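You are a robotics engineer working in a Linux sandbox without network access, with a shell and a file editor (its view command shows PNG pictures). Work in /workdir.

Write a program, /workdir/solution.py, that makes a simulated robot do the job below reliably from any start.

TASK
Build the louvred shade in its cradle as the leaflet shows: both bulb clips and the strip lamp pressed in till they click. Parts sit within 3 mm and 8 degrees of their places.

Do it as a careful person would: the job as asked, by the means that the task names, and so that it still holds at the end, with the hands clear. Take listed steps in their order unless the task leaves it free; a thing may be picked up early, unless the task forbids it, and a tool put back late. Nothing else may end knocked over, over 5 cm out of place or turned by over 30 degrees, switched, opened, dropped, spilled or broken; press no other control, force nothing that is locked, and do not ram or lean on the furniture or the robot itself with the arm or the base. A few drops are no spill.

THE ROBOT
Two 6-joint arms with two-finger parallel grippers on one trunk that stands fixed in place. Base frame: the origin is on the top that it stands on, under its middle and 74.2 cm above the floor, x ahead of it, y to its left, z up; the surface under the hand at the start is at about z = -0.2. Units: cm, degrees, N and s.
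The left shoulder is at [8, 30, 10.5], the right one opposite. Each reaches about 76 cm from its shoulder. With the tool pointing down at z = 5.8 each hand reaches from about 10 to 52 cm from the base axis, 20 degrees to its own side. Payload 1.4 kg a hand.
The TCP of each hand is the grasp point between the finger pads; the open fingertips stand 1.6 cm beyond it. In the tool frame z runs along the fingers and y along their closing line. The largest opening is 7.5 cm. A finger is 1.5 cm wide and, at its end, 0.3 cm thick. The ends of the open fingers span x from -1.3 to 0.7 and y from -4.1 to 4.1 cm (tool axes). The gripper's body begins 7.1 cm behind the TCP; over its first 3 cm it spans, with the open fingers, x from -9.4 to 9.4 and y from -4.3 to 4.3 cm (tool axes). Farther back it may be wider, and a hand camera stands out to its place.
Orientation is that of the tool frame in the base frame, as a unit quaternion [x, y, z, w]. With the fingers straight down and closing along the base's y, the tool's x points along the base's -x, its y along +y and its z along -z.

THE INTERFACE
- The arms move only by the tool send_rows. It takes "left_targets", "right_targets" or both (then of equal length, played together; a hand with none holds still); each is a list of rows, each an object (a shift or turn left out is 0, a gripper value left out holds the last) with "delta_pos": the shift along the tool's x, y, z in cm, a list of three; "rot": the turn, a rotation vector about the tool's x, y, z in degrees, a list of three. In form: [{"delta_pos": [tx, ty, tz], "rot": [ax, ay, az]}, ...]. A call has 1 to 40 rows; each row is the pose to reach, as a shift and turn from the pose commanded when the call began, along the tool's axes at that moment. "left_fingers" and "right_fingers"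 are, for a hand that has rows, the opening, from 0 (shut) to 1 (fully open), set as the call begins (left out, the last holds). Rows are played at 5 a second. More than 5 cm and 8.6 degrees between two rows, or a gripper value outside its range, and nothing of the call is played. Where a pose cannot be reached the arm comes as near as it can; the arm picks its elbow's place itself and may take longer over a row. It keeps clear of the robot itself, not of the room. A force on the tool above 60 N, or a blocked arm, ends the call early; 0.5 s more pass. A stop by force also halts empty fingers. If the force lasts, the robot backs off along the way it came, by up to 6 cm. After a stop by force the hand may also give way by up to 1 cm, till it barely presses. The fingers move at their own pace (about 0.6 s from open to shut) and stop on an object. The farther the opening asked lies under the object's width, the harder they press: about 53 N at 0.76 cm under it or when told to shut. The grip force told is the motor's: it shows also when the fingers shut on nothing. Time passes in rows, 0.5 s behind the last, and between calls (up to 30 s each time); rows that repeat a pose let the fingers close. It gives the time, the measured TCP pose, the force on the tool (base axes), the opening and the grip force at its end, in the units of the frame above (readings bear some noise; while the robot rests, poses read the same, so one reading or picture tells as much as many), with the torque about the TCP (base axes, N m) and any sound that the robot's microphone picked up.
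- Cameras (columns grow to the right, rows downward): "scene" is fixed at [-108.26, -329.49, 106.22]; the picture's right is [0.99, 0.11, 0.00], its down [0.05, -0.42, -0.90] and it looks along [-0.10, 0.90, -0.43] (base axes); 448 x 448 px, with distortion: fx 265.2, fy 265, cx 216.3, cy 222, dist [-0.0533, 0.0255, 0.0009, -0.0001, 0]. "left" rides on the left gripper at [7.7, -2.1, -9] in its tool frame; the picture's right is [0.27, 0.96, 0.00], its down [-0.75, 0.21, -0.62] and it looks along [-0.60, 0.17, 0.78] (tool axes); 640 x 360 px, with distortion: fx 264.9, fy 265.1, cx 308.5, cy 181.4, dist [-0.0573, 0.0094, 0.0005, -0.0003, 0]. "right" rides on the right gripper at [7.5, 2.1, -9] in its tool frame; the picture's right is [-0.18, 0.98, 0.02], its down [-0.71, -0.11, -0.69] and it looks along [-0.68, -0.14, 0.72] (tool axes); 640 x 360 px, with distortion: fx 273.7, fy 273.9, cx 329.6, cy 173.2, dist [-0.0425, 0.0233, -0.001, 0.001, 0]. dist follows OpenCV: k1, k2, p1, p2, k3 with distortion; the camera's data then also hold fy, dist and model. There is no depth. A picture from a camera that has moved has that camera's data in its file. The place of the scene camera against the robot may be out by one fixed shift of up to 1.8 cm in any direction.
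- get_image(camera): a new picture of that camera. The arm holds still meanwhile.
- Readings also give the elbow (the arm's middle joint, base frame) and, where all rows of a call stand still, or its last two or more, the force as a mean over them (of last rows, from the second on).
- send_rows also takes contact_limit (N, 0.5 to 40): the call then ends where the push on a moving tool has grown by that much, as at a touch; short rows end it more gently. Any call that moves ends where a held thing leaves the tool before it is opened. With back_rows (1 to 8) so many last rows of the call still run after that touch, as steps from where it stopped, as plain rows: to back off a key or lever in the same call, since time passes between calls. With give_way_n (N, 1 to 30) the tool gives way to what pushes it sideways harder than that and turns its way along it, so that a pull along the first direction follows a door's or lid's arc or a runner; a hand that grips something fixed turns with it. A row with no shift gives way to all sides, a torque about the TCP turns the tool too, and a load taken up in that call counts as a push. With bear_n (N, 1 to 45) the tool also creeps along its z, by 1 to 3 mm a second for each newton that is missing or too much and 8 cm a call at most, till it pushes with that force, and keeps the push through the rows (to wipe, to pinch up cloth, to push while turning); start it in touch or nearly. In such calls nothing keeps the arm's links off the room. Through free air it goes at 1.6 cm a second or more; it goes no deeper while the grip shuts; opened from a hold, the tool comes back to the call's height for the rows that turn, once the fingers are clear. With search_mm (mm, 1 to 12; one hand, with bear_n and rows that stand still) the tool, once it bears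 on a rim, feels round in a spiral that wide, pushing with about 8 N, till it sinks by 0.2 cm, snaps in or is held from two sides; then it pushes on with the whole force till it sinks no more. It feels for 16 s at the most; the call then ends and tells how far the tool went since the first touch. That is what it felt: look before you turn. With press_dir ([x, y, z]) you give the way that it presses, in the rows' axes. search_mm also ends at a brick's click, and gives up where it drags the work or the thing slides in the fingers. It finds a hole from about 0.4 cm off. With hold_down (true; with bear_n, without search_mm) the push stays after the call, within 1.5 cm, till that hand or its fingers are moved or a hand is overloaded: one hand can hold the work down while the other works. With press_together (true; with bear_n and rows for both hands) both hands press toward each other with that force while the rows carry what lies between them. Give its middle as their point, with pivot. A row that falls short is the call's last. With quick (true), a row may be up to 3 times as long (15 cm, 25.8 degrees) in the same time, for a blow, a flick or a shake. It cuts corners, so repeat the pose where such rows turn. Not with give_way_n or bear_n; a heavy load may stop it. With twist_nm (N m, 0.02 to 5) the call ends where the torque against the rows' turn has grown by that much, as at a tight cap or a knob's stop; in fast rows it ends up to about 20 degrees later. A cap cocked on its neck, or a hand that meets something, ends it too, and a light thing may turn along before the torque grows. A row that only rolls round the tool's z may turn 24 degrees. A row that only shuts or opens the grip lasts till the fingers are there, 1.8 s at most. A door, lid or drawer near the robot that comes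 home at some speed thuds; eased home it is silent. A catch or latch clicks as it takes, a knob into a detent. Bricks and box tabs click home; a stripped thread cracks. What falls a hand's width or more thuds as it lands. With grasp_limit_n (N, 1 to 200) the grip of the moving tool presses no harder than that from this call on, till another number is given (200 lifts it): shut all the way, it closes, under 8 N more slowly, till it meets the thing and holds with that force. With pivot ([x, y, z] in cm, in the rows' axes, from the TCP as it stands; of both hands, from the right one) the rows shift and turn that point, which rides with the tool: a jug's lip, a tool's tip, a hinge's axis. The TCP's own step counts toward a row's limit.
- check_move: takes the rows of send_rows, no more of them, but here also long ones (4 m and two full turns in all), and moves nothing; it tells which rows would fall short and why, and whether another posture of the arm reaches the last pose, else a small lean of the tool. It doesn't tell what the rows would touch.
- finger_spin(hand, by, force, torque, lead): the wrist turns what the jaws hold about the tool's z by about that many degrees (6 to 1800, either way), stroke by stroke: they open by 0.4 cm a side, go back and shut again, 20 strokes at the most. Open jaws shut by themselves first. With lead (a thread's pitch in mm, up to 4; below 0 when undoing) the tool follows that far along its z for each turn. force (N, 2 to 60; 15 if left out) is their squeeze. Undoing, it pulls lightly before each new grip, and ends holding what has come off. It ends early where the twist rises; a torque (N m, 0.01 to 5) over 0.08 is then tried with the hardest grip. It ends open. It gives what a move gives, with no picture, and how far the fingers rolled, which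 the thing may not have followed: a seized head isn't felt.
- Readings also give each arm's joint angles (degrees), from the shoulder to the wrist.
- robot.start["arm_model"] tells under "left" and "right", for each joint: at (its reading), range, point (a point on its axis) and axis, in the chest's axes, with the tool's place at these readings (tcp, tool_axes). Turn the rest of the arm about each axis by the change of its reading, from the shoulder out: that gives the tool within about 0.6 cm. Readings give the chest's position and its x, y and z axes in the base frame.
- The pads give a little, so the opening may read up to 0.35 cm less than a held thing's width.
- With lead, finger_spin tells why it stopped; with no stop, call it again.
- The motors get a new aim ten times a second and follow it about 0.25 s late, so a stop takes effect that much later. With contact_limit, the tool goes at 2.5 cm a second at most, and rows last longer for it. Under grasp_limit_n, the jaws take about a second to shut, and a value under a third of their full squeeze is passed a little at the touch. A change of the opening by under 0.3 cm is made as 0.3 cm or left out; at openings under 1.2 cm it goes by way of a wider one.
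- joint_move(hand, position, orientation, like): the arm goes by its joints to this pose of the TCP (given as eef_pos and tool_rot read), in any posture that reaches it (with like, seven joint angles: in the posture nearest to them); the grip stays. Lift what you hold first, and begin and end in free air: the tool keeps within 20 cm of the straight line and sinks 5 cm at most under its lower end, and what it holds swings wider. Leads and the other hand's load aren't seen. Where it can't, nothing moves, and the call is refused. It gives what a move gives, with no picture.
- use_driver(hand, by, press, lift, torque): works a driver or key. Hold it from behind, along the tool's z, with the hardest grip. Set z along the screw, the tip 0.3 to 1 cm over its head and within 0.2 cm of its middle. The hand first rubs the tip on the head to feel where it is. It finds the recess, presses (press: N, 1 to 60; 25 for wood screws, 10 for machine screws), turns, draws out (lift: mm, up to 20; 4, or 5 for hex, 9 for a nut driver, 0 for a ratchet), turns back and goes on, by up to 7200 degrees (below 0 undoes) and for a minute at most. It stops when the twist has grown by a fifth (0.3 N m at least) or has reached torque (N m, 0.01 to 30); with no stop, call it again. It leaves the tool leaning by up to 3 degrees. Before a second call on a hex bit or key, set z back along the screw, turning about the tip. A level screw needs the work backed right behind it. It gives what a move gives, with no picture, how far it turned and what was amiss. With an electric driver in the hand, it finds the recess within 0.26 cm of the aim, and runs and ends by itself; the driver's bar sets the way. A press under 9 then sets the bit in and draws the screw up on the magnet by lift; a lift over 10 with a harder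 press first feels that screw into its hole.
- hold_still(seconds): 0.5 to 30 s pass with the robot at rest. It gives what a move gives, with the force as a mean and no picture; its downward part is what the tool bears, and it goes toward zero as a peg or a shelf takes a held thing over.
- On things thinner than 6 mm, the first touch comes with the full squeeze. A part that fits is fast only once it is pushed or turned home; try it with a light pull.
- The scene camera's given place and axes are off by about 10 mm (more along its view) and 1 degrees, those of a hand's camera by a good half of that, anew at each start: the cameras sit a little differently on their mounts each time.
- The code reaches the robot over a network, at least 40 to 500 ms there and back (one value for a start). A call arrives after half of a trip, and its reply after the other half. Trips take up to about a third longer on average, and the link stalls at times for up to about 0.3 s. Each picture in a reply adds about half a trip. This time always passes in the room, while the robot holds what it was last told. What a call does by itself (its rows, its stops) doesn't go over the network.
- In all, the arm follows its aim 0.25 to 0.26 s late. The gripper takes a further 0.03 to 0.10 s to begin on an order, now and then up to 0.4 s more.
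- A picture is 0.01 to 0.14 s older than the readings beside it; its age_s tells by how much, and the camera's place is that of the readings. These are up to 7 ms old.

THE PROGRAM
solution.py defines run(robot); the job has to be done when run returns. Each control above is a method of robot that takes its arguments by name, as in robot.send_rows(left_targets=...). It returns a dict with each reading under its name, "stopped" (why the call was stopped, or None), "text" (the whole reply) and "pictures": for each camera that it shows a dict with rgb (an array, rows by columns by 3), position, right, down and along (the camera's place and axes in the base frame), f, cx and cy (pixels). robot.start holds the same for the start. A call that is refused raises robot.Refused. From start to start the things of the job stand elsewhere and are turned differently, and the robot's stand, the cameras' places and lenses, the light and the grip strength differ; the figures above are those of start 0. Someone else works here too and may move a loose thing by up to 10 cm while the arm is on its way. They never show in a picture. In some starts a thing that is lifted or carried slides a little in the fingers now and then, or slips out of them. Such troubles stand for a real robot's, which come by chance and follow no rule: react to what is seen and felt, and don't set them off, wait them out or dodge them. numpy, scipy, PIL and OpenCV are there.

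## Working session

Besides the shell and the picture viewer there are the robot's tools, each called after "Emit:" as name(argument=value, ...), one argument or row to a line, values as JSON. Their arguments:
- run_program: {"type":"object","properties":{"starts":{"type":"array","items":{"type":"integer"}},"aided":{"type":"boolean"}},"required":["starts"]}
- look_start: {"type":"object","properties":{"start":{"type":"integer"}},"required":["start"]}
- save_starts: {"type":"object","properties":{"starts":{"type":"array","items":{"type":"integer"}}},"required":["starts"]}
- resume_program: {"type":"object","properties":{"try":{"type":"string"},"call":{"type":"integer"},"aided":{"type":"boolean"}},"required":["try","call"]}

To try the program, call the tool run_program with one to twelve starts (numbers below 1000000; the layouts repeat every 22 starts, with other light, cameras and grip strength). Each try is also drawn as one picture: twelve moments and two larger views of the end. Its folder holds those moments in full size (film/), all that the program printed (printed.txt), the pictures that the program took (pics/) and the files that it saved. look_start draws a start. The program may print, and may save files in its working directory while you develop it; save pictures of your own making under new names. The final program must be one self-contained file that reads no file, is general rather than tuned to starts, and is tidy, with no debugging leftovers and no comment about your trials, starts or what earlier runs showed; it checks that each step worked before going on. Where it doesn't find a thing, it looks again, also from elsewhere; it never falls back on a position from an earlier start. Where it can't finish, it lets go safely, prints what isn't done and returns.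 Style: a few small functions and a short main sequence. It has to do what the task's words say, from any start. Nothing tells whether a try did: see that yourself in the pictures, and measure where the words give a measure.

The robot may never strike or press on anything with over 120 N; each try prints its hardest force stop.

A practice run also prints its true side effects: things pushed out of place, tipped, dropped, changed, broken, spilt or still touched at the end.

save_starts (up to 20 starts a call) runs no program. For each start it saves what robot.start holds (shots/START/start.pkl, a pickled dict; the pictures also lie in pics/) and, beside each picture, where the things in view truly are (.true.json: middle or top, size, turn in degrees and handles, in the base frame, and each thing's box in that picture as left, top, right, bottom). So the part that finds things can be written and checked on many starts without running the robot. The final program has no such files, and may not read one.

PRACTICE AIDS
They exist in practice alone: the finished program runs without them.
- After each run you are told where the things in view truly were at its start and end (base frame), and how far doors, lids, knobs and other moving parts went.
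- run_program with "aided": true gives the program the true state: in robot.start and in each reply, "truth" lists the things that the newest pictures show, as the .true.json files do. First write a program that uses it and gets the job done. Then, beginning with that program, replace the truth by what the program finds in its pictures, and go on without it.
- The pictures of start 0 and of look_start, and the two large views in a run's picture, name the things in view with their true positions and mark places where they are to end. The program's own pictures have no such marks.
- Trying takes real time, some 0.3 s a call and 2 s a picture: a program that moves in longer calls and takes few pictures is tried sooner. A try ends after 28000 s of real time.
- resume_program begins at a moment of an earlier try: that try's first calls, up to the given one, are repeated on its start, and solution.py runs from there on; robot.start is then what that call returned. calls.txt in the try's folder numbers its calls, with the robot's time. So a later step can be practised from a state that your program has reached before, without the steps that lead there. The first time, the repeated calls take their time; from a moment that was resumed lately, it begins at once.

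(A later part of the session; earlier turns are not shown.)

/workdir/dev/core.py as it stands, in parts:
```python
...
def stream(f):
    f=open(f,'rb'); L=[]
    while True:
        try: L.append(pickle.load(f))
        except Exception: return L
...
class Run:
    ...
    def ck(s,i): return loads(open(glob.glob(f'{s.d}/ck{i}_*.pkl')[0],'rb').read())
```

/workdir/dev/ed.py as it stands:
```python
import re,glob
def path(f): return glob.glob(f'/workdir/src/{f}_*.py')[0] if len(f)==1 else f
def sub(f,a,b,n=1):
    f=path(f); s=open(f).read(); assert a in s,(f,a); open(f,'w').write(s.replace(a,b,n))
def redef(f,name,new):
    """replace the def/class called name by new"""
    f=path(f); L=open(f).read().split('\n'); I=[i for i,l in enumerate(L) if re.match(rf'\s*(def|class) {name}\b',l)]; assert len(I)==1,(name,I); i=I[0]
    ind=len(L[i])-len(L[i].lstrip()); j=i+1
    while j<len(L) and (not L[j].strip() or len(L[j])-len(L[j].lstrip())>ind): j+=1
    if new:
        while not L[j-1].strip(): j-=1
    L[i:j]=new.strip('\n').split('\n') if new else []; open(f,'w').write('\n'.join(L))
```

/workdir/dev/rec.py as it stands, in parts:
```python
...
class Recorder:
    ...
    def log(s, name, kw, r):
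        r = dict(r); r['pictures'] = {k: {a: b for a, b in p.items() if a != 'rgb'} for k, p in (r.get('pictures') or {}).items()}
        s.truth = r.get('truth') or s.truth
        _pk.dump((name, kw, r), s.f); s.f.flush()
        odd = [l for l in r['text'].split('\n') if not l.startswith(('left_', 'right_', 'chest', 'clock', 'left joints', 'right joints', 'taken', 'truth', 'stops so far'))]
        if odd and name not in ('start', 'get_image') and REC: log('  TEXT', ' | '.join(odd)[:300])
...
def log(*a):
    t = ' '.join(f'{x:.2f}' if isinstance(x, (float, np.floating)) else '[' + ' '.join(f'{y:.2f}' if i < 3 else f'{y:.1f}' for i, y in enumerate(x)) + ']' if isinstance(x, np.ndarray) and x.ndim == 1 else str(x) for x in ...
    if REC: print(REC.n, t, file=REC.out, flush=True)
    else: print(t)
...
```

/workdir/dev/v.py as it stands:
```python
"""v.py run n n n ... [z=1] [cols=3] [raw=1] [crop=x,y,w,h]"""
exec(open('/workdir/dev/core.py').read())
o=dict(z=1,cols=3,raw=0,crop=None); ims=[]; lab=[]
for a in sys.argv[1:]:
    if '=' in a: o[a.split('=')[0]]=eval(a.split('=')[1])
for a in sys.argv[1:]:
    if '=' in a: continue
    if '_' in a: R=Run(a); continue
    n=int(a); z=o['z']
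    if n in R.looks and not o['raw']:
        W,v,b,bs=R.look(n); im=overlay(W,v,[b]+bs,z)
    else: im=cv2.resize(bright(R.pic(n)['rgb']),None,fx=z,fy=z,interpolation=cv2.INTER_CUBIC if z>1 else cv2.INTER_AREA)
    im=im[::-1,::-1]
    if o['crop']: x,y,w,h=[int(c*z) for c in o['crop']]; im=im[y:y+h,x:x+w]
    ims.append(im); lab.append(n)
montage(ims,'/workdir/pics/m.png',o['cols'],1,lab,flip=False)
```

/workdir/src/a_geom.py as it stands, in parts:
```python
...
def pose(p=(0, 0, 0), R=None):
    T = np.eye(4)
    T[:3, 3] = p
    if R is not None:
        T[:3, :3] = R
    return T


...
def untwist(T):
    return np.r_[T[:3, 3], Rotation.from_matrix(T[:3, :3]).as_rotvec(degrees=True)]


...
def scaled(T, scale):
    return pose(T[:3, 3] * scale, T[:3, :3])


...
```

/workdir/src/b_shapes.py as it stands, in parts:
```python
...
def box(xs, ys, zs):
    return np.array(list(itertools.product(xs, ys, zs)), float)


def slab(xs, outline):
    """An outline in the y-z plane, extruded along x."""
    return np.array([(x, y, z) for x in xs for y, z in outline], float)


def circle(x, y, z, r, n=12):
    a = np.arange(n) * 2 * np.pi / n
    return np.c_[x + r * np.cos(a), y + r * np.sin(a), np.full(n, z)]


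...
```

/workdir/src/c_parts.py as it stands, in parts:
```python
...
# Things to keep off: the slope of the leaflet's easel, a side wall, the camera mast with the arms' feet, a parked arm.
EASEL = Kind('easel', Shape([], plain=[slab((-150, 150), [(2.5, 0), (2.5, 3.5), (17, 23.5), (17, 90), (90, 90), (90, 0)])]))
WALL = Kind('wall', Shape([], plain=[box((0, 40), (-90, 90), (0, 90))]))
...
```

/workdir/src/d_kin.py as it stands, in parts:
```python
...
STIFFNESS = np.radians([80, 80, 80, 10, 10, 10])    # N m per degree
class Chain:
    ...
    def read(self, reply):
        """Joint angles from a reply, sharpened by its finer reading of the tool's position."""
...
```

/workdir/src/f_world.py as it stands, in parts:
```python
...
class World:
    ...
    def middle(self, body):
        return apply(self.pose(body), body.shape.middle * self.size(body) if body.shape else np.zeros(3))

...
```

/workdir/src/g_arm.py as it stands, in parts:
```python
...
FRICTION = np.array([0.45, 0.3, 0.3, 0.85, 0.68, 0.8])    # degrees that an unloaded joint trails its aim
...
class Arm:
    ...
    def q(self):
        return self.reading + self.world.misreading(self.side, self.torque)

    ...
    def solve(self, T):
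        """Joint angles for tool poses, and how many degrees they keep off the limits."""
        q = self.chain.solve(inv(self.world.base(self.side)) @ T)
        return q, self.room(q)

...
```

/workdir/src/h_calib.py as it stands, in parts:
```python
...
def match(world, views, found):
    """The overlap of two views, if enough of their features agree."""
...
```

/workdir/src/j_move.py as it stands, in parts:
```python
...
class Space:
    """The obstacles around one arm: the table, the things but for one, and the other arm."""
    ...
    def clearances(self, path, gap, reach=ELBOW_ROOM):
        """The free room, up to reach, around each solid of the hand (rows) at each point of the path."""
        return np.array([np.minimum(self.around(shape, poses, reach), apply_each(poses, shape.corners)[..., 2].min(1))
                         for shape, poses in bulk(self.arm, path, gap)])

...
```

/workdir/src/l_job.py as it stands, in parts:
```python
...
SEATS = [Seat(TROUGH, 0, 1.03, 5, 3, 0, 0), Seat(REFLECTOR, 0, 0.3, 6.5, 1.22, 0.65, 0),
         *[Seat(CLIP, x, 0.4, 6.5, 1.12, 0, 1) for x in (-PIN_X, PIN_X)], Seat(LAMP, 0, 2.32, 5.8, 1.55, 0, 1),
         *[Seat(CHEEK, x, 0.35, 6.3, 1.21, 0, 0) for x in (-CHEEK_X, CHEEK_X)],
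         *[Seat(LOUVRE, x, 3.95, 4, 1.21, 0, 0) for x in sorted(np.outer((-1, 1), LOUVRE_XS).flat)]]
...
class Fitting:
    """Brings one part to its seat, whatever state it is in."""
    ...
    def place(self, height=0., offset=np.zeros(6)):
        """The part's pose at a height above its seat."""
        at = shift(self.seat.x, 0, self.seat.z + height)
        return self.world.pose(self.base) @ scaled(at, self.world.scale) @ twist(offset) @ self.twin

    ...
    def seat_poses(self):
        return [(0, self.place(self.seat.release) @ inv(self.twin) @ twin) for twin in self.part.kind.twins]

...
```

```bash
cd /workdir; cat > dev/l <<'E'
#!/bin/bash
# l run from to [grep -v pattern]
awk -v a=$2 -v b=$3 '$1>=a && $1<=b' /workdir/runs/$1/log.txt | grep -Ev "${4:-XXXX}" | sed 's/-0\.00/0/g; s/0\.00/0/g; s/-0\.0\b/0/g; s/\b0\.0\b/0/g; s/\b0\./\./g; s/ \[\]//; s/\[0 0 0 0 0 0\]/=/'
E
chmod +x dev/l; dev/l 013_start5 100 190 'view|in hand|seen'; echo; dev/l 013_start0 85 110; dev/l 013_start0 110 230 'view|in hand|seen|grip'; echo; dev/l 013_start3 105 300 'view|seen|grip|in hand \[[-0. ]*\]'
```

```text
102 above [-.18 -.03 1.61 .2 .5 .5]
103 down [-.18 -.05 .77 -.1 .2 .5] T(-.10 -.01 .77 y0 t1)
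108 check [-.15 -.04 -.19 0 .9 .3] T(-.09 -.11 .07 y0 t0)
108 === 2 clip cpu 26
108 via clip right 21.75 4.76 [40.67 -49.83 .90 46.7 80.9 -46.7]
114 grip [.12 .07 -.15 -.3 0 .2] 2.81 2.82
116 via clip right 12.69 4.76 [40.67 -49.83 .90 46.7 80.9 -46.7]
124 via clip right 19.05 4.76 [40.67 -49.83 .90 46.7 80.9 -46.7]
130 grip [.02 .16 -.01 0 .1 -.4] 2.81 2.82
132 via clip right 11.17 4.76 [40.67 -49.83 .90 46.7 80.9 -46.7]
140 via clip right 19.04 4.76 [40.67 -49.83 .90 46.7 80.9 -46.7]
146 grip [-.21 .04 .10 0 -.5 .2] 2.81 2.82
148 via clip right 11.40 4.76 [40.67 -49.83 .90 46.7 80.9 -46.7]
156 via clip right 19.00 4.76 [40.67 -49.83 .90 46.7 80.9 -46.7]
162 grip [-.04 0 .02 -.1 -.2 .2] 2.81 2.82
164 via clip right 11.58 4.76 [40.67 -49.83 .90 46.7 80.9 -46.7]
172 via clip right 18.99 4.76 [40.67 -49.83 .90 46.7 80.9 -46.7]
178 grip [-.04 .05 .04 0 -.2 0] 2.81 2.82
180 via clip right 11.50 4.76 [40.67 -49.83 .90 46.7 80.9 -46.7]
188 via clip right 18.96 4.76 [40.67 -49.83 .90 46.7 80.9 -46.7]

85   view trough [.45 .46 .22] [.67]
85 check [.12 -.01 .07 .4 -.2 -.2] T[36.5, -2.0, 3.7] -85.0 0
85 === 1 reflector cpu 25
85 plan reflector right 19.73 6.98
88   view reflector [.12 .10 .14]
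88 TROUBLE it is not where it was
88 scan 7 [2.65 3.22 3.96]
104 find reflector .66 [15.08 -13.64 .66] True
104 plan reflector right 21.12 6.98
104 route 15 0
106   view reflector [.56 .53 .50]
106 seen [-.05 -.01 .01 0 0 0]
108   view reflector [.52 .49 .46]
110 grip [-.11 -.08 -.15 .4 -.5 0] 4.68 4.85
117 above [-.07 -.05 1.30 .4 0 .2]
118 down [-.11 -.08 .62 0 -.1 .2] T(0 0 .58 y0 t0)
123 check [-.15 -.08 -.15 -.8 .8 .4] T(-.10 .01 -.02 y0 t0)
123 === 2 clip cpu 27
123 via clip right 47.79 4.76 [49.12 -42.19 .29 -5.2 19.5 29.7]
131 via clip right 37.40 4.76 [49.12 -42.19 .29 -5.2 19.5 29.7]
139 plan clip right 33.46 4.76
152 above [.44 .27 1.07 0 -.4 -.5]
153 down [.43 .26 1.14 .4 0 -.5] T(.39 .13 1.19 y-1 t1)
156 above [.11 -.09 1.03 -.2 -.3 0]
157 down [-.14 -.09 .20 .3 .1 .3] T(-.04 -.23 .18 y0 t1)
158 press 8 [-.21 -.07 .20 .4 .2 .3] [.1, -.3, 7.8] T(-.13 -.12 .18 y0 t1)
159 press 16 [-.15 .15 .27 .6 .3 .2] [-1.2, -1.3, 14.2] T(-.13 -.12 .18 y0 t1)
160   TEXT heard: snap
160 press 24 [-.13 .04 .25 .5 .3 .2] [1.3, 1.1, 24.2] T(-.03 -.13 .08 y0 t0)
165 check [-.12 .07 -.02 1.1 -1.4 -1.5] T(-.03 -.12 .07 y0 t0)
165 === 3 clip cpu 29
165 via clip right 21.04 4.76 [45.54 -40.79 .86 69.3 69.3 -69.3]
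173 via clip right 10.77 4.76 [45.54 -40.79 .86 69.3 69.3 -69.3]
181 via clip right 19.22 4.76 [44.84 -40.98 .86 46.7 80.9 -46.7]
189 via clip right 9.44 4.76 [44.84 -40.98 .86 46.7 80.9 -46.7]
197 via clip right 16.53 4.76 [44.84 -40.98 .86 46.7 80.9 -46.7]
205 via clip right 8.61 4.76 [44.84 -40.98 .86 46.7 80.9 -46.7]
213 via clip right 16.49 4.76 [44.84 -40.98 .86 46.7 80.9 -46.7]
221 via clip right 8.58 4.76 [44.84 -40.98 .86 46.7 80.9 -46.7]
229 via clip right 16.48 4.76 [44.84 -40.98 .86 46.7 80.9 -46.7]

105 check = T(0 0 -.08 y-1 t0)
105 === 2 clip cpu 28
105 via clip right 18.06 4.76 [40.28 -47.23 .88 -90.7 52.4 90.7]
113 in hand [-.06 -.07 .01 -.4 .4 -.2] 
113 via clip right 8.36 4.76 [40.28 -47.23 .88 -90.7 52.4 90.7]
115 in hand [-.02 -.02 .08 -.3 -.9 -.7] 
121 via clip right 53.99 4.76 [39.32 -46.42 .30 -10.5 18.1 59.4]
129 in hand [-.01 -.03 -.06 0 .4 .2] 
129 via clip right 40.03 4.76 [39.32 -46.42 .30 -10.5 18.1 59.4]
137 plan clip right 14.74 4.76
145 in hand [.07 -.04 0 .2 .1 -.5] 
150 above [0 .05 1.29 0 0 0]
151   TEXT heard: snap
151 down [.02 .15 -.01 -.1 0 .1] T(.04 -.01 .02 y0 t0)
156 check = T(.04 -.13 .02 y0 t0)
156 === 3 clip cpu 31
156 via clip right 22.12 3.96 [14.46 -8.11 .88 -69.3 69.3 69.3]
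164 via clip right 9.94 3.96 [14.46 -8.11 .88 -69.3 69.3 69.3]
166 in hand [-.05 -.02 .01 0 -.4 -.8] 
172 via clip left 41.64 4.76 [14.22 9.43 .15 13.1 3.5 -149.5]
181 in hand [-.06 0 -.13 -.2 1.0 .2] 
181 via clip left 31.59 4.76 [14.22 9.43 .15 13.1 3.5 -149.5]
183 in hand [-.19 .04 .29 .6 -2.6 0] 
189 plan clip left 19.67 4.76
189 route 5 -.30
197 in hand [-.17 .07 .08 .7 1.1 .1] 
199 in hand [-.05 -.01 .10 -.7 -.3 0] [-.24 .13 6.06 -1.0 .9 -1.1]
202 above [.16 -.13 1.37 -.2 .1 0]
203 down [.06 -.13 .96 -.2 .1 .1] T(.26 -.04 1.15 y0 t1)
206 above [.29 .03 .98 .2 -.5 .3]
207 down [.13 -.20 .96 -.2 0 .3] T(.26 -.03 1.14 y0 t1)
210 above [.21 .06 1.00 .3 -.5 .1]
211 down [.22 .11 .97 -.1 -.1 0] T(.46 .16 1.13 y0 t1)
214 above [.12 .04 1.16 .1 -.2 .1]
215 down [.18 .09 .93 -.2 0 0] T(.47 .26 1.12 y0 t1)
218 above [.05 0 1.05 .1 -.3 0]
219 down [-.03 .09 .98 -.2 -.1 -.2] T(.36 .17 1.12 y0 t1)
222 above [-.06 -.01 1.34 0 0 0]
223 down [-.02 .13 .96 -.1 0 -.2] T(.26 .17 1.12 y0 t1)
226 above [.03 -.10 1.17 0 0 .1]
227 down [-.05 -.05 .95 -.3 .2 0] T(.26 .08 1.11 y0 t1)
230 above [-.02 -.16 1.10 -.1 0 .1]
231 down [.07 -.06 .95 -.2 0 .1] T(.26 .18 1.11 y0 t1)
232 TROUBLE it does not go in
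237 above [.06 -.12 1.29 -.1 -.1 .2]
238   TEXT heard: snap
238 down [-.04 .05 -.19 .1 -.2 -.1] T(.06 .10 0 y0 t0)
243 check [-.14 -.04 -.14 -.6 .2 .6] T(.05 .09 -.01 y0 t0)
243 === 4 lamp cpu 36
243 plan lamp right 21.11 4.50
252 in hand [.02 -.06 .03 0 .2 -.3] 
257 above [.03 .04 1.63 .1 -.4 -.2]
258 down [-.03 .11 .13 .2 -.2 -.1] T(.10 0 .07 y0 t3)
259 press 8 [.01 .13 .13 .2 -.2 -.1] [1.0, 1.0, 6.5] T(.10 0 .07 y0 t3)
260   TEXT heard: snap
260 press 16 [-.02 .07 .10 .3 -.3 -.2] [-.3, -.2, 13.5] T(.10 0 .07 y0 t3)
261 in hand [.01 0 .12 0 -.8 0] [-.04 .02 .03 .2 -1.0 .2]
265 check [-.04 .04 .27 0 .6 -.2] T(0 0 .07 y0 t3)
265 === 5 cheek cpu 37
265 plan cheek right 20.76 2.78
273 in hand [-.10 -.05 -.08 -.4 1.2 -.4] 
278 above [.04 -.08 1.43 -.2 0 .4]
279 down [-.01 .01 .12 -.1 0 .4] T(-.06 -.17 .09 y1 t1)
284 check = T(-.06 -.05 .09 y0 t0)
284 === 6 cheek cpu 38
284 END cpu 38
```

```bash
cd /workdir && cat > dev/t4.py <<'E'
exec(open('/workdir/dev/core.py').read())
for r,i in (('013_start3',6),('013_start15',5)):
    b=Run(r).ck(i); f=Fitting(b,b.parts[i],SEATS[i]); W=b.world; T=W.pose(f.part); print(W.middle(f.part),f.place()[:3,3],[(x.kind.name,untwist(W.pose(x))) for x in W.bodies[-3:]])
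    arm=b.arms[1]; sp=Space(arm,f.part)
    for g in f.part.kind.grips[4:14]:
        G=scaled(g.pose,W.scale); q,room=arm.solve(T@G)
        print(q.round(),round(room),sp.clearances([q],2)[:,0],'|',[(arm.solve(S@G)[0].round(),sp.clearances([arm.solve(S@G)[0]],1)[:,0]) for _,S in f.seat_poses() if arm.solve(S@G)[1]>-5])
E
python dev/t4.py
```

```text
[ 47.12 -29.82   3.65] [32.05  6.99  1.53] [('easel', array([ 48.31,   1.69,   0.  ,   0.  ,   0.  , -88.  ])), ('feet', array([0., 0., 0., 0., 0., 0.])), ('wall', array([30.94, 47.8 , -0.  ,  0.  ,  0.  , 91.6 ]))]
[ -2.  34.  75.  73. -20. -94.] 17 [ 1.5  1.5  1.2  1.5 -2.3] | [(array([56., 37., 67., 64., 15., 53.]), array([1.5, 1.5, 1.5, 1.5, 1.5]))]
[-13.  39.  74.  73. -19.  75.] 16 [ 1.5   1.5   0.77  1.5  -2.93] | [(array([  66.,   29.,   87.,   56.,   17., -117.]), array([0.78, 0.78, 1.5 , 1.5 , 1.5 ]))]
[  2.  33.  76.  71. -10. -89.] 18 [ 1.5   1.5   1.25  1.5  -2.18] | [(array([53., 45., 54., 75.,  7., 51.]), array([1.5, 1.5, 1.5, 1.5, 1.5]))]
[ -9.  36.  75.  71. -10.  79.] 18 [ 1.5   1.5   1.07  1.5  -2.76] | [(array([  62.,   32.,   79.,   65.,    8., -119.]), array([1.35, 1.35, 1.5 , 1.5 , 1.5 ]))]
[  7.  34.  77.  70.  -0. -85.] 19 [ 1.5   1.5   1.19  1.5  -2.5 ] | [(array([50., 56., 36., 89., -1., 49.]), array([1.5, 1.5, 1.5, 1.5, 1.5]))]
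[-6. 34. 76. 71.  0. 83.] 19 [ 1.5   1.5   1.27  1.5  -2.56] | [(array([50., 56., 36., 89., -1., 49.]), array([1.5, 1.5, 1.5, 1.5, 1.5]))]
[ 10.  36.  76.  71.  10. -81.] 19 [ 1.5  1.5  0.9  1.5 -2.8] | [(array([  62.,   32.,   79.,   65.,    8., -119.]), array([1.35, 1.35, 1.5 , 1.5 , 1.5 ]))]
[-1. 33. 76. 71. 10. 87.] 19 [ 1.5   1.5   1.22  1.5  -2.33] | [(array([53., 45., 54., 75.,  7., 51.]), array([1.5, 1.5, 1.5, 1.5, 1.5]))]
[ 14.  38.  76.  72.  19. -77.] 18 [ 1.5   1.5   0.58  1.5  -3.07] | [(array([  66.,   29.,   87.,   56.,   17., -117.]), array([0.78, 0.78, 1.5 , 1.5 , 1.5 ]))]
[ 3. 34. 76. 72. 20. 91.] 18 [ 1.5   1.5   1.15  1.5  -2.18] | [(array([56., 37., 67., 64., 15., 53.]), array([1.5, 1.5, 1.5, 1.5, 1.5]))]
[ 44.79 -33.4    3.83] [ 30.92 -22.28   1.61] [('easel', array([ 46.98,  -0.82,   0.  ,  -0.  ,  -0.  , -91.  ])), ('feet', array([0., 0., 0., 0., 0., 0.])), ('wall', array([34.68, 45.4 , -0.  ,  0.  ,  0.  , 86.8 ]))]
[-3. 28. 84. 69. 20. 91.] 19 [ 1.5   1.5   0.46  0.8  -2.9 ] | [(array([ 18.,  -9., 125.,  46.,   7.,  20.]), array([1.38, 1.5 , 1.5 , 1.5 , 1.5 ]))]
[  9.  32.  84.  69.  19. -77.] 19 [ 1.5   1.18 -0.37  1.5  -3.94] | [(array([12., 27., 91., 83., -5., 14.]), array([ 0.77,  0.77,  1.5 ,  1.5 , -0.83]))]
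[-7. 28. 84. 68. 10. 86.] 20 [ 1.5   1.5   0.57  1.2  -3.02] | [(array([ 16.,  -0., 116.,  55.,   3.,  19.]), array([1.46, 1.5 , 1.5 , 1.5 , 1.5 ]))]
[  5.  30.  85.  68.  10. -81.] 20 [ 1.5   1.48 -0.03  1.5  -3.56] | [(array([13., 18., 99., 74., -3., 16.]), array([1.32, 1.32, 1.5 , 1.5 , 1.5 ]))]
[-12.  29.  84.  68.   0.  82.] 20 [ 1.5   1.5   0.65  1.5  -3.11] | [(array([ 14.,   9., 108.,  65.,  -0.,  17.]), array([1.5, 1.5, 1.5, 1.5, 1.5]))]
[  1.  28.  85.  68.  -0. -85.] 20 [ 1.5   1.5   0.29  1.5  -3.13] | [(array([ 14.,   9., 108.,  65.,  -0.,  17.]), array([1.5, 1.5, 1.5, 1.5, 1.5]))]
[-16.  31.  83.  69. -10.  78.] 19 [ 1.5   1.5   0.7   1.5  -3.19] | [(array([13., 18., 99., 74., -3., 16.]), array([1.32, 1.32, 1.5 , 1.5 , 1.5 ]))]
[ -3.  28.  84.  69. -10. -90.] 19 [ 1.5   1.5   0.6   1.5  -2.92] | [(array([ 16.,  -0., 116.,  55.,   3.,  19.]), array([1.46, 1.5 , 1.5 , 1.5 , 1.5 ]))]
[-19.  34.  82.  71. -19.  73.] 17 [ 1.5   1.5   0.53  1.5  -3.24] | [(array([12., 27., 91., 83., -5., 14.]), array([ 0.77,  0.77,  1.5 ,  1.5 , -0.83]))]
[ -8.  28.  83.  70. -20. -94.] 17 [ 1.5   1.5   0.69  1.5  -2.96] | [(array([ 18.,  -9., 125.,  46.,   7.,  20.]), array([1.38, 1.5 , 1.5 , 1.5 , 1.5 ]))]
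```

```bash
cd /workdir && ls runs/013_start3/film; python -c "
import cv2; im=cv2.imread('runs/013_start3/film.png'); print(im.shape)"; python dev/v.py 013_start3 36 38 66 64 56 268 cols=3 raw=1
```

```text
00_0s.png
01_24s.png
02_50s.png
03_75s.png
04_100s.png
05_154s.png
06_196s.png
07_246s.png
08_310s.png
09_387s.png
10_478s.png
11_587s.png
(1000, 1280, 3)Traceback (most recent call last):
  File "/workdir/dev/v.py", line 12, in <module>
    else: im=cv2.resize(bright(R.pic(n)['rgb']),None,fx=z,fy=z,interpolation=cv2.INTER_CUBIC if z>1 else cv2.INTER_AREA)
                               ~~~~~^^^
  File "<string>", line 19, in pic
IndexError: list index out of range
```

View /workdir/runs/013_start3/film.png

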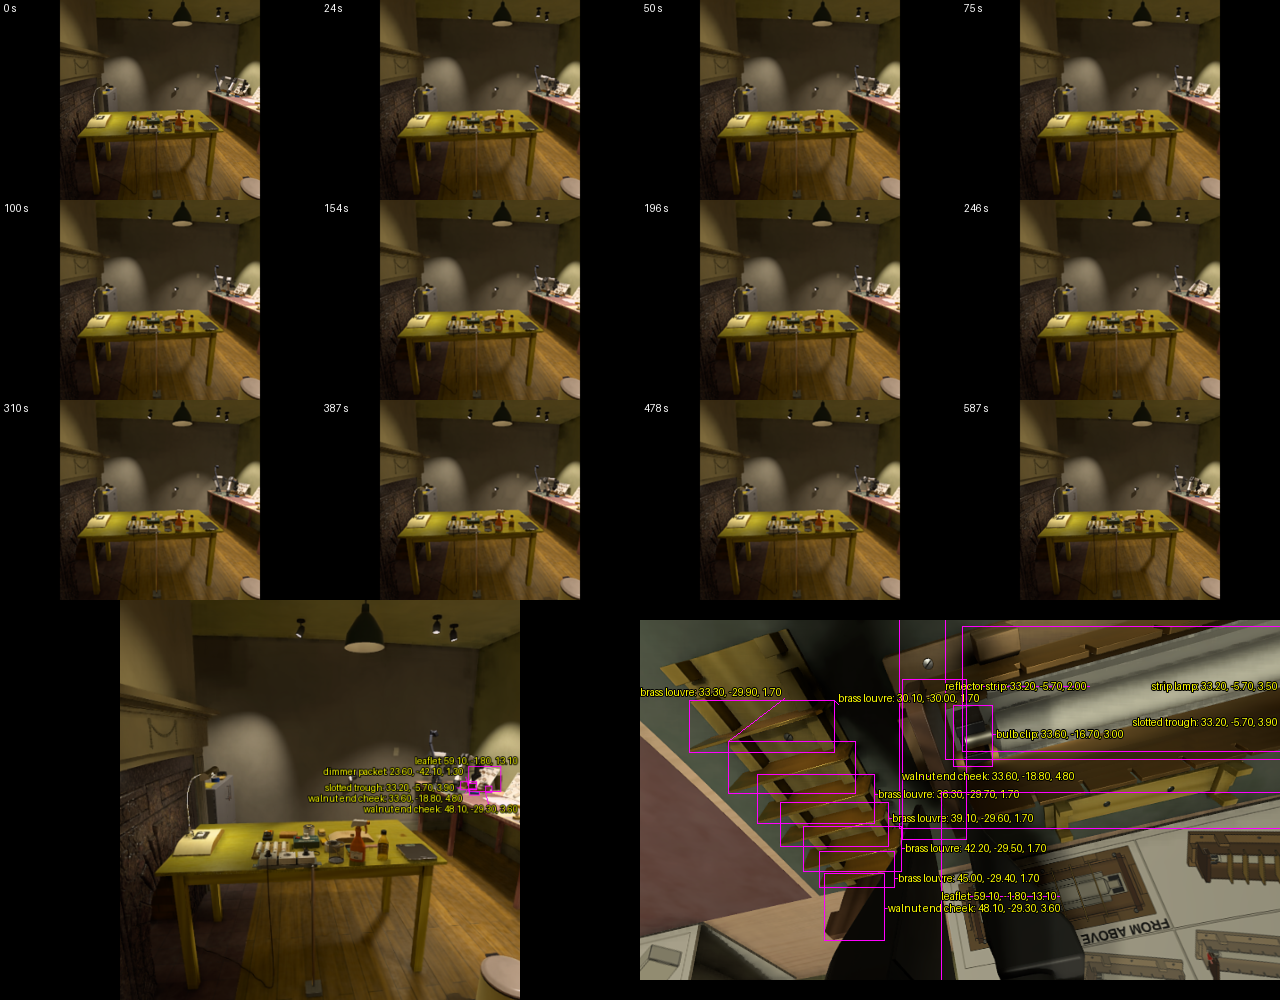

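View /workdir/pics/m.png

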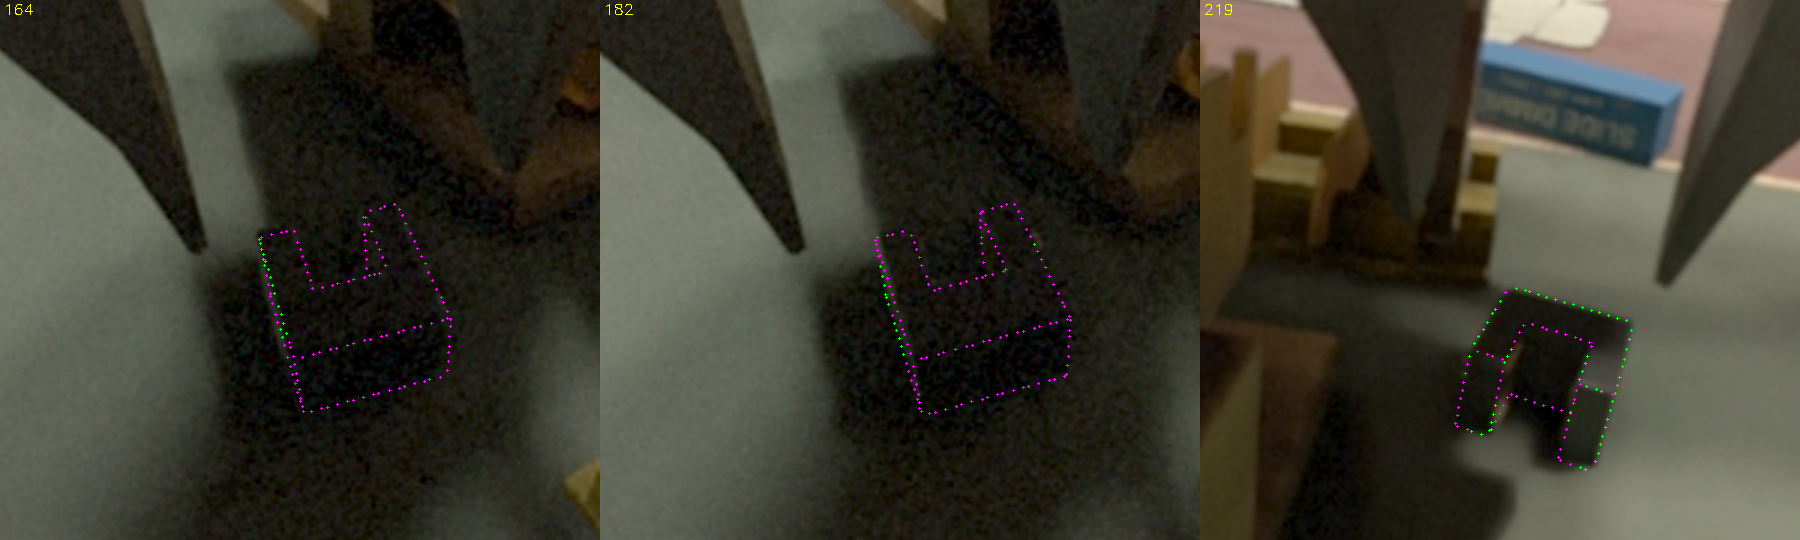

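```bash
cd /workdir && python - <<'E'
exec(open('/workdir/dev/ed.py').read())
sub('c',"plain=[slab((-150, 150), [(2.5, 0), (2.5, 3.5), (17, 23.5), (17, 90), (90, 90), (90, 0)])]))","plain=[slab((-90, 90), [(0.3, 0), (19, 26), (60, 0)]), box((-90, 90), (19, 60), (0, 90))]))")
E
cat > dev/ctl2.py <<'E'
exec(open('/workdir/dev/core.py').read())
ims=np.full((6*150,1800,3),255,np.uint8); x0=0
for r in sys.argv[1:]:
    C=stream(f'/workdir/runs/{r}/ctl.pkl'); txt=open(f'/workdir/runs/{r}/log.txt').read().split('\n')
    bad={int(l.split()[0]) for l in txt if re.match(r'\d+ (down|press)',l)}
    D=[c for c in C if c['side']=='right' and c['n'] not in bad]
    for j in range(6):
        cv2.line(ims,(0,j*150+75),(1800,j*150+75),(200,200,200)); res={0:[],1:[]}
        for k in (-.5,.5): cv2.line(ims,(0,int(j*150+75+k*100)),(1800,int(j*150+75+k*100)),(235,235,235))
        for i,c in enumerate(D):
            d=np.diff(np.r_[c['a0'][j],c['aims'][:,j]]); d=d[abs(d)>1e-6]
            if not len(d) or abs(c['r'][j]-c['r0'][j])<.2: continue
            fast=abs(np.diff(c['aims'],axis=0)).max()>5
            s=np.sign(d[-1]) if fast else np.sign(c['r'][j]-c['r0'][j]); w=c['w'][j]/STIFFNESS[j]
            y=c['aims'][-1][j]-c['r'][j]-0.195*s*abs(w)+0.045*w-s*FRICTION[j]
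            cv2.circle(ims,(x0+i*4,int(j*150+75-100*np.clip(y,-.72,.72))),2 if fast else 3,(0,0,255) if s>0 else (255,0,0),1 if fast else -1); res[int(fast)].append((s,y))
        a=np.array(res[0]); print(f'{np.median(a[a[:,0]>0,1]):+.2f}±{1.48*np.median(abs(a[a[:,0]>0,1]-np.median(a[a[:,0]>0,1]))):.2f} {np.median(a[a[:,0]<0,1]):+.2f}±{1.48*np.median(abs(a[a[:,0]<0,1]-np.median(a[a[:,0]<0,1]))):.2f}',end=' | ')
    x0+=len(D)*4+20; print()
cv2.imwrite('pics/m.png',ims)
E
python dev/ctl2.py 013_start0 013_start15 013_start3
```

```text
-0.20±0.16 +0.19±0.11 | +0.07±0.17 +0.20±0.14 | -0.04±0.23 -0.03±0.21 | -0.21±0.23 +0.21±0.32 | -0.52±0.44 +0.29±0.14 | -0.10±0.28 +0.28±0.18 | 
-0.10±0.15 +0.26±0.26 | -0.07±0.17 +0.23±0.23 | -0.04±0.14 -0.01±0.44 | -0.22±0.35 +0.12±0.26 | -0.16±0.16 +0.64±0.31 | -0.25±0.42 +0.32±0.20 | 
-0.41±0.08 +0.13±0.17 | -0.10±0.09 +0.41±0.47 | +0.02±0.22 +0.04±0.15 | -0.24±0.10 +0.01±0.25 | -0.36±0.58 +0.13±0.46 | -0.37±0.55 +0.18±0.28 | 
```

View /workdir/pics/m.png

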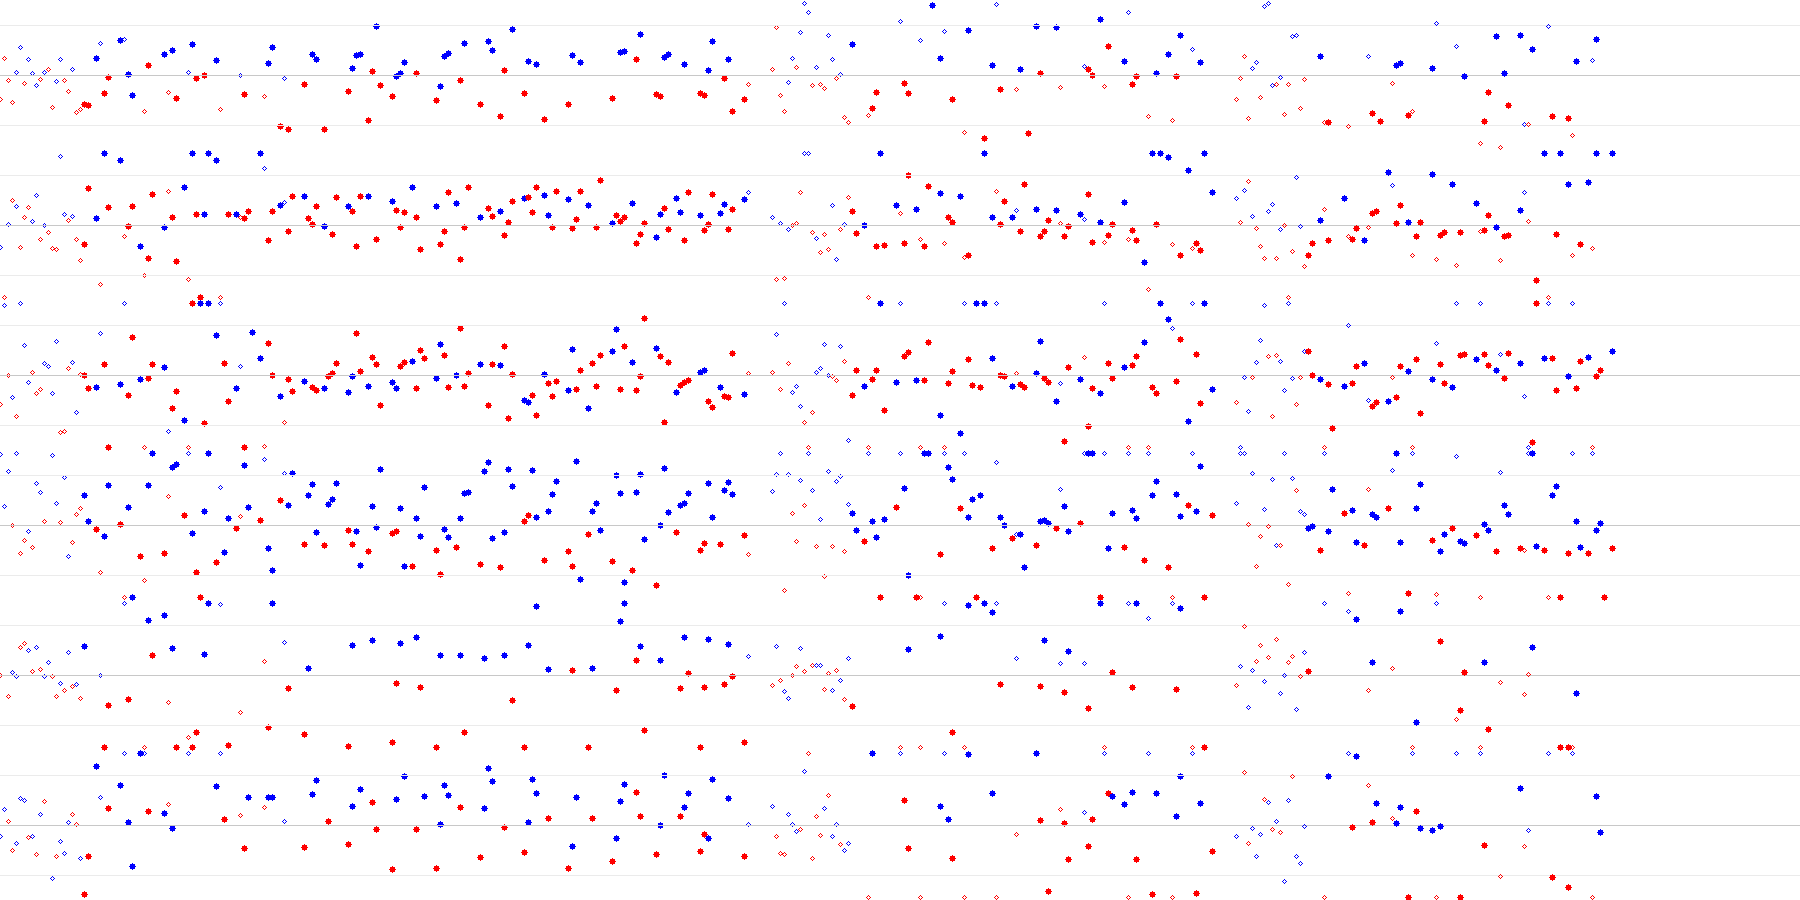

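```bash
cd /workdir && cat dev/s3.py dev/s4.py; head -c 2500 runs/006_start0/printed.txt
```

```text
def run(robot):
    np.set_printoptions(precision=2,suppress=True,linewidth=200)
    a=Arm(robot,'right'); k=a.kin; c=Chain('right')
    def show(tag):
        q=c.read(a.r); print(tag,a.r['clock'],q-q0,k.ik(a.cmd)[0]-q,np.array(a.r['right_eef_pos'])-k.fk(q0)[:3,3],a.r['stopped'] or ''); return q
    q0=k.ik(pose([30,-8,9],DOWN))[0]
    a.jmove(q0); show('arrive')
    for i in range(4): a.send([a.cmd]*2); show('same')
    a.r=robot.hold_still(seconds=5); show('hold')
    for d in (0.3,0.6,0.8,1.0,1.1,1.2,1.3,1.4,1.5,1.6,1.7,1.8,1.9,2.0,2.1,2.2,2.3,2.4,2.5,1.5,1,.8,.6,.5,.4,.3,.2,.1,0,-.1,-.2):
        a.send([k.fk(q0+d)]); show(f'ramp {d:5.2f}')
    rng=np.random.default_rng(0)
    for t in range(4):
        q0=q0+rng.uniform(-3,3,6)
        a.send([k.fk(q0+s*A*np.array([.5,1,1,1,.9,.9])) for A,s in zip(np.arange(1.4,0.45,-.08),[1,-1]*9) for _ in range(3)]+[k.fk(q0)]); show('dither')
    fr=np.array([.45,1,.9,.9,.8,.8])
    for t in range(5):
        q=c.read(a.r); q0=q0+rng.uniform(-2,2,6); qc=q0+0.75*fr*np.sign(q0-q); sg=np.sign(q0-q)
        for it in range(6):
            a.send([k.fk(qc)]); q=show(f'loop {it}')
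            e=q0-q; same=np.sign(e)==sg; big=np.abs(e)>0.04
            qc=np.where(big,np.where(same,qc+0.8*e,q0+0.75*fr*np.sign(e)),q0); sg=np.where(big,np.sign(e),0)
def run(robot):
    np.set_printoptions(precision=2,suppress=True,linewidth=200)
    a=Arm(robot,'right'); k=a.kin; c=Chain('right'); L=[]
    G=pose([30,-20,13],DOWN)
    a.r=robot.joint_move(hand='right',position=[30,-20,13],orientation=[0,1,0,0]); a.cmd=G
    print(a.r['clock'],a.r['stopped'],k.ik(G)[0]-c.read(a.r))
    rng=np.random.default_rng(0)
    def send(Q):
        q=k.ik(a.cmd)[0]; P=[]
        for v in Q:
            n=int(np.abs(v-q).sum()/7)+1; P+=[k.fk(q+(v-q)*(i+1)/n) for i in range(n)]; q=v
        a.send(P); return Q[-1]-c.read(a.r)
    for p in ((20,-18,12),(28,-9,12),(36,-2,12)):
        q0=k.ik(pose(p,DOWN))[0]
        for sp in (0.25,0.6,1.2):
            for sg in (1,-1):
                d=sg*np.array([1,1,-1,1,1,1.]); E=[]
                for t in range(4):
                    q1=q0+rng.uniform(-.2,.2,6)
                    E.append(send([q1-d*x for x in np.arange(0,4.9,sp)[::-1]]+[q1]*3))
                E=np.array(E); L.append((q0,sp,d,E))
                print(p[0],sp,sg,E.mean(0),E.std(0))
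        print('w',c.weight(q0))
    pickle.dump(L,open('log.pkl','wb'))
arrive 3.6 [-0.37  1.54 -0.84  1.18 -0.6  -1.36] [ 0.37 -1.54  0.84 -1.18  0.6   1.36] [-0.08 -0.21 -0.4 ] 
same 4.6 [-0.33  1.33 -0.68  0.84 -0.41 -0.76] [ 0.33 -1.33  0.68 -0.84  0.41  0.76] [-0.01 -0.15 -0.38] 
same 5.7 [-0.33  1.33 -0.68  0.84 -0.41 -0.76] [ 0.33 -1.33  0.68 -0.84  0.41  0.76] [-0.01 -0.15 -0.38] 
same 6.7 [-0.33  1.33 -0.68  0.84 -0.41 -0.76] [ 0.33 -1.33  0.68 -0.84  0.41  0.76] [-0.01 -0.15 -0.38] 
same 7.7 [-0.33  1.33 -0.68  0.84 -0.41 -0.76] [ 0.33 -1.33  0.68 -0.84  0.41  0.76] [-0.01 -0.15 -0.38] 
hold 13.3 [-0.33  1.33 -0.68  0.84 -0.41 -0.76] [ 0.33 -1.33  0.68 -0.84  0.41  0.76] [-0.01 -0.15 -0.38] 
ramp  0.30 14.2 [-0.29  1.29 -0.31  0.85 -0.39 -0.57] [ 0.59 -0.99  0.61 -0.55  0.69  0.87] [-0.16 -0.23 -0.49] 
ramp  0.60 15.2 [ 0.12  1.32  0.15  0.88 -0.09 -0.06] [ 0.48 -0.72  0.45 -0.28  0.69  0.66] [-0.44 -0.23 -0.69] 
ramp  0.80 16.0 [0.33 1.38 0.18 0.94 0.1  0.13] [ 0.47 -0.58  0.62 -0.14  0.7   0.67] [-0.52 -0.2  -0.73] 
ramp  1.00 16.9 [0.66 1.39 0.23 0.98 0.29 0.24] [ 0.34 -0.39  0.77  0.02  0.71  0.76] [-0.64 -0.12 -0.76] 
ramp  1.10 17.7 [0.71 1.41 0.26 1.   0.41 0.44] [ 0.39 -0.31  0.84  0.1   0.69  0.66] [-0.66 -0.13 -0.79] 
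ramp  1.20 18.5 [0.73 1.36 0.87 0.95 0.5  0.53] [ 0.47 -0.16  0.33  0.25  0.7   0.67] [-0.86 -0.3  -0.98] 
ramp  1.30 19.4 [0.86 1.36 0.87 1.05 0.79 0.64] [ 0.44 -0.06  0.43  0.25  0.51  0.66] [-0.89 -0.33 -0.99] 
ramp  1.40 20.2 [0.85 1.39 0.87 1.12 0.79 0.64] [0.55 0.01 0.53 0.28 0.61 0.76] [-0.91 -0.35 -1.  ] 
ramp  1.50 21.0 [0.87 1.37 0.88 1.05 0.78 0.64] [0.63 0.13 0.62 0.45 0.72 0.86] [-0.9  -0.33 -1.  ] 
ramp  1.60 21.9 [1.16 1.33 1.17 1.08 1.09 0.73] [0.44 0.27 0.43 0.52 0.51 0.87] [-1.07 -0.37 -1.09] 
ramp  1.70 22.7 [1.29 1.41 1.31 1.15 1.17 0.94] [0.41 0.29 0.39 0.55 0.53 0.76] [-1.18 -0.38 -1.18] 
ramp  1.80 23.5 [1.33 1.41 1.3  1.14 1.21 1.03] [0.47 0.39 0.5  0.66 0.59 0.77] [-1.18 -0.36 -1.18] 
ramp  1.90 24.3 [1.4  1.37 1.28 1.15 1.22 1.03] [0.5  0.53 0.62 0.75 0.68 0.87] [-1.2  -0.33 -1.15] 
ramp  2.00 25.2 [1.71 1.37 1.47 1.14 1.51 1.43] [0.29 0.63 0.53 0.86 0.49 0.57] [-1.33 -0.3  -1.23] 
ramp  2.10 26.0 [1.74 1.39 1.44 1.19 1.6  1.54] [0.36 0.71 0.66 0.91 0.5  0.56] [-1.33 -0.3  -1.23] 
ramp  2.20 26.8 [1.9  1.43 1.6  1.22 1.67 1.54] [0.3  0.77 0.6  0.98 0.53 0.66] [-1.45 -0.31 -1.31] 
ramp  2.30 27.7 [1.86 1.45 1.58 1.49 1.69 1.64] [0.44 0.85 0.72 0.81 0.61 0.66] [-1.51 -0.39 -1.29] 
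ramp  2.40 28.5 [1.91 1.42 1.71 1.54 1.82 1.63] [0.49 0.98 0.69 0.86 0.58 0.77] [-1.57 -0.
```

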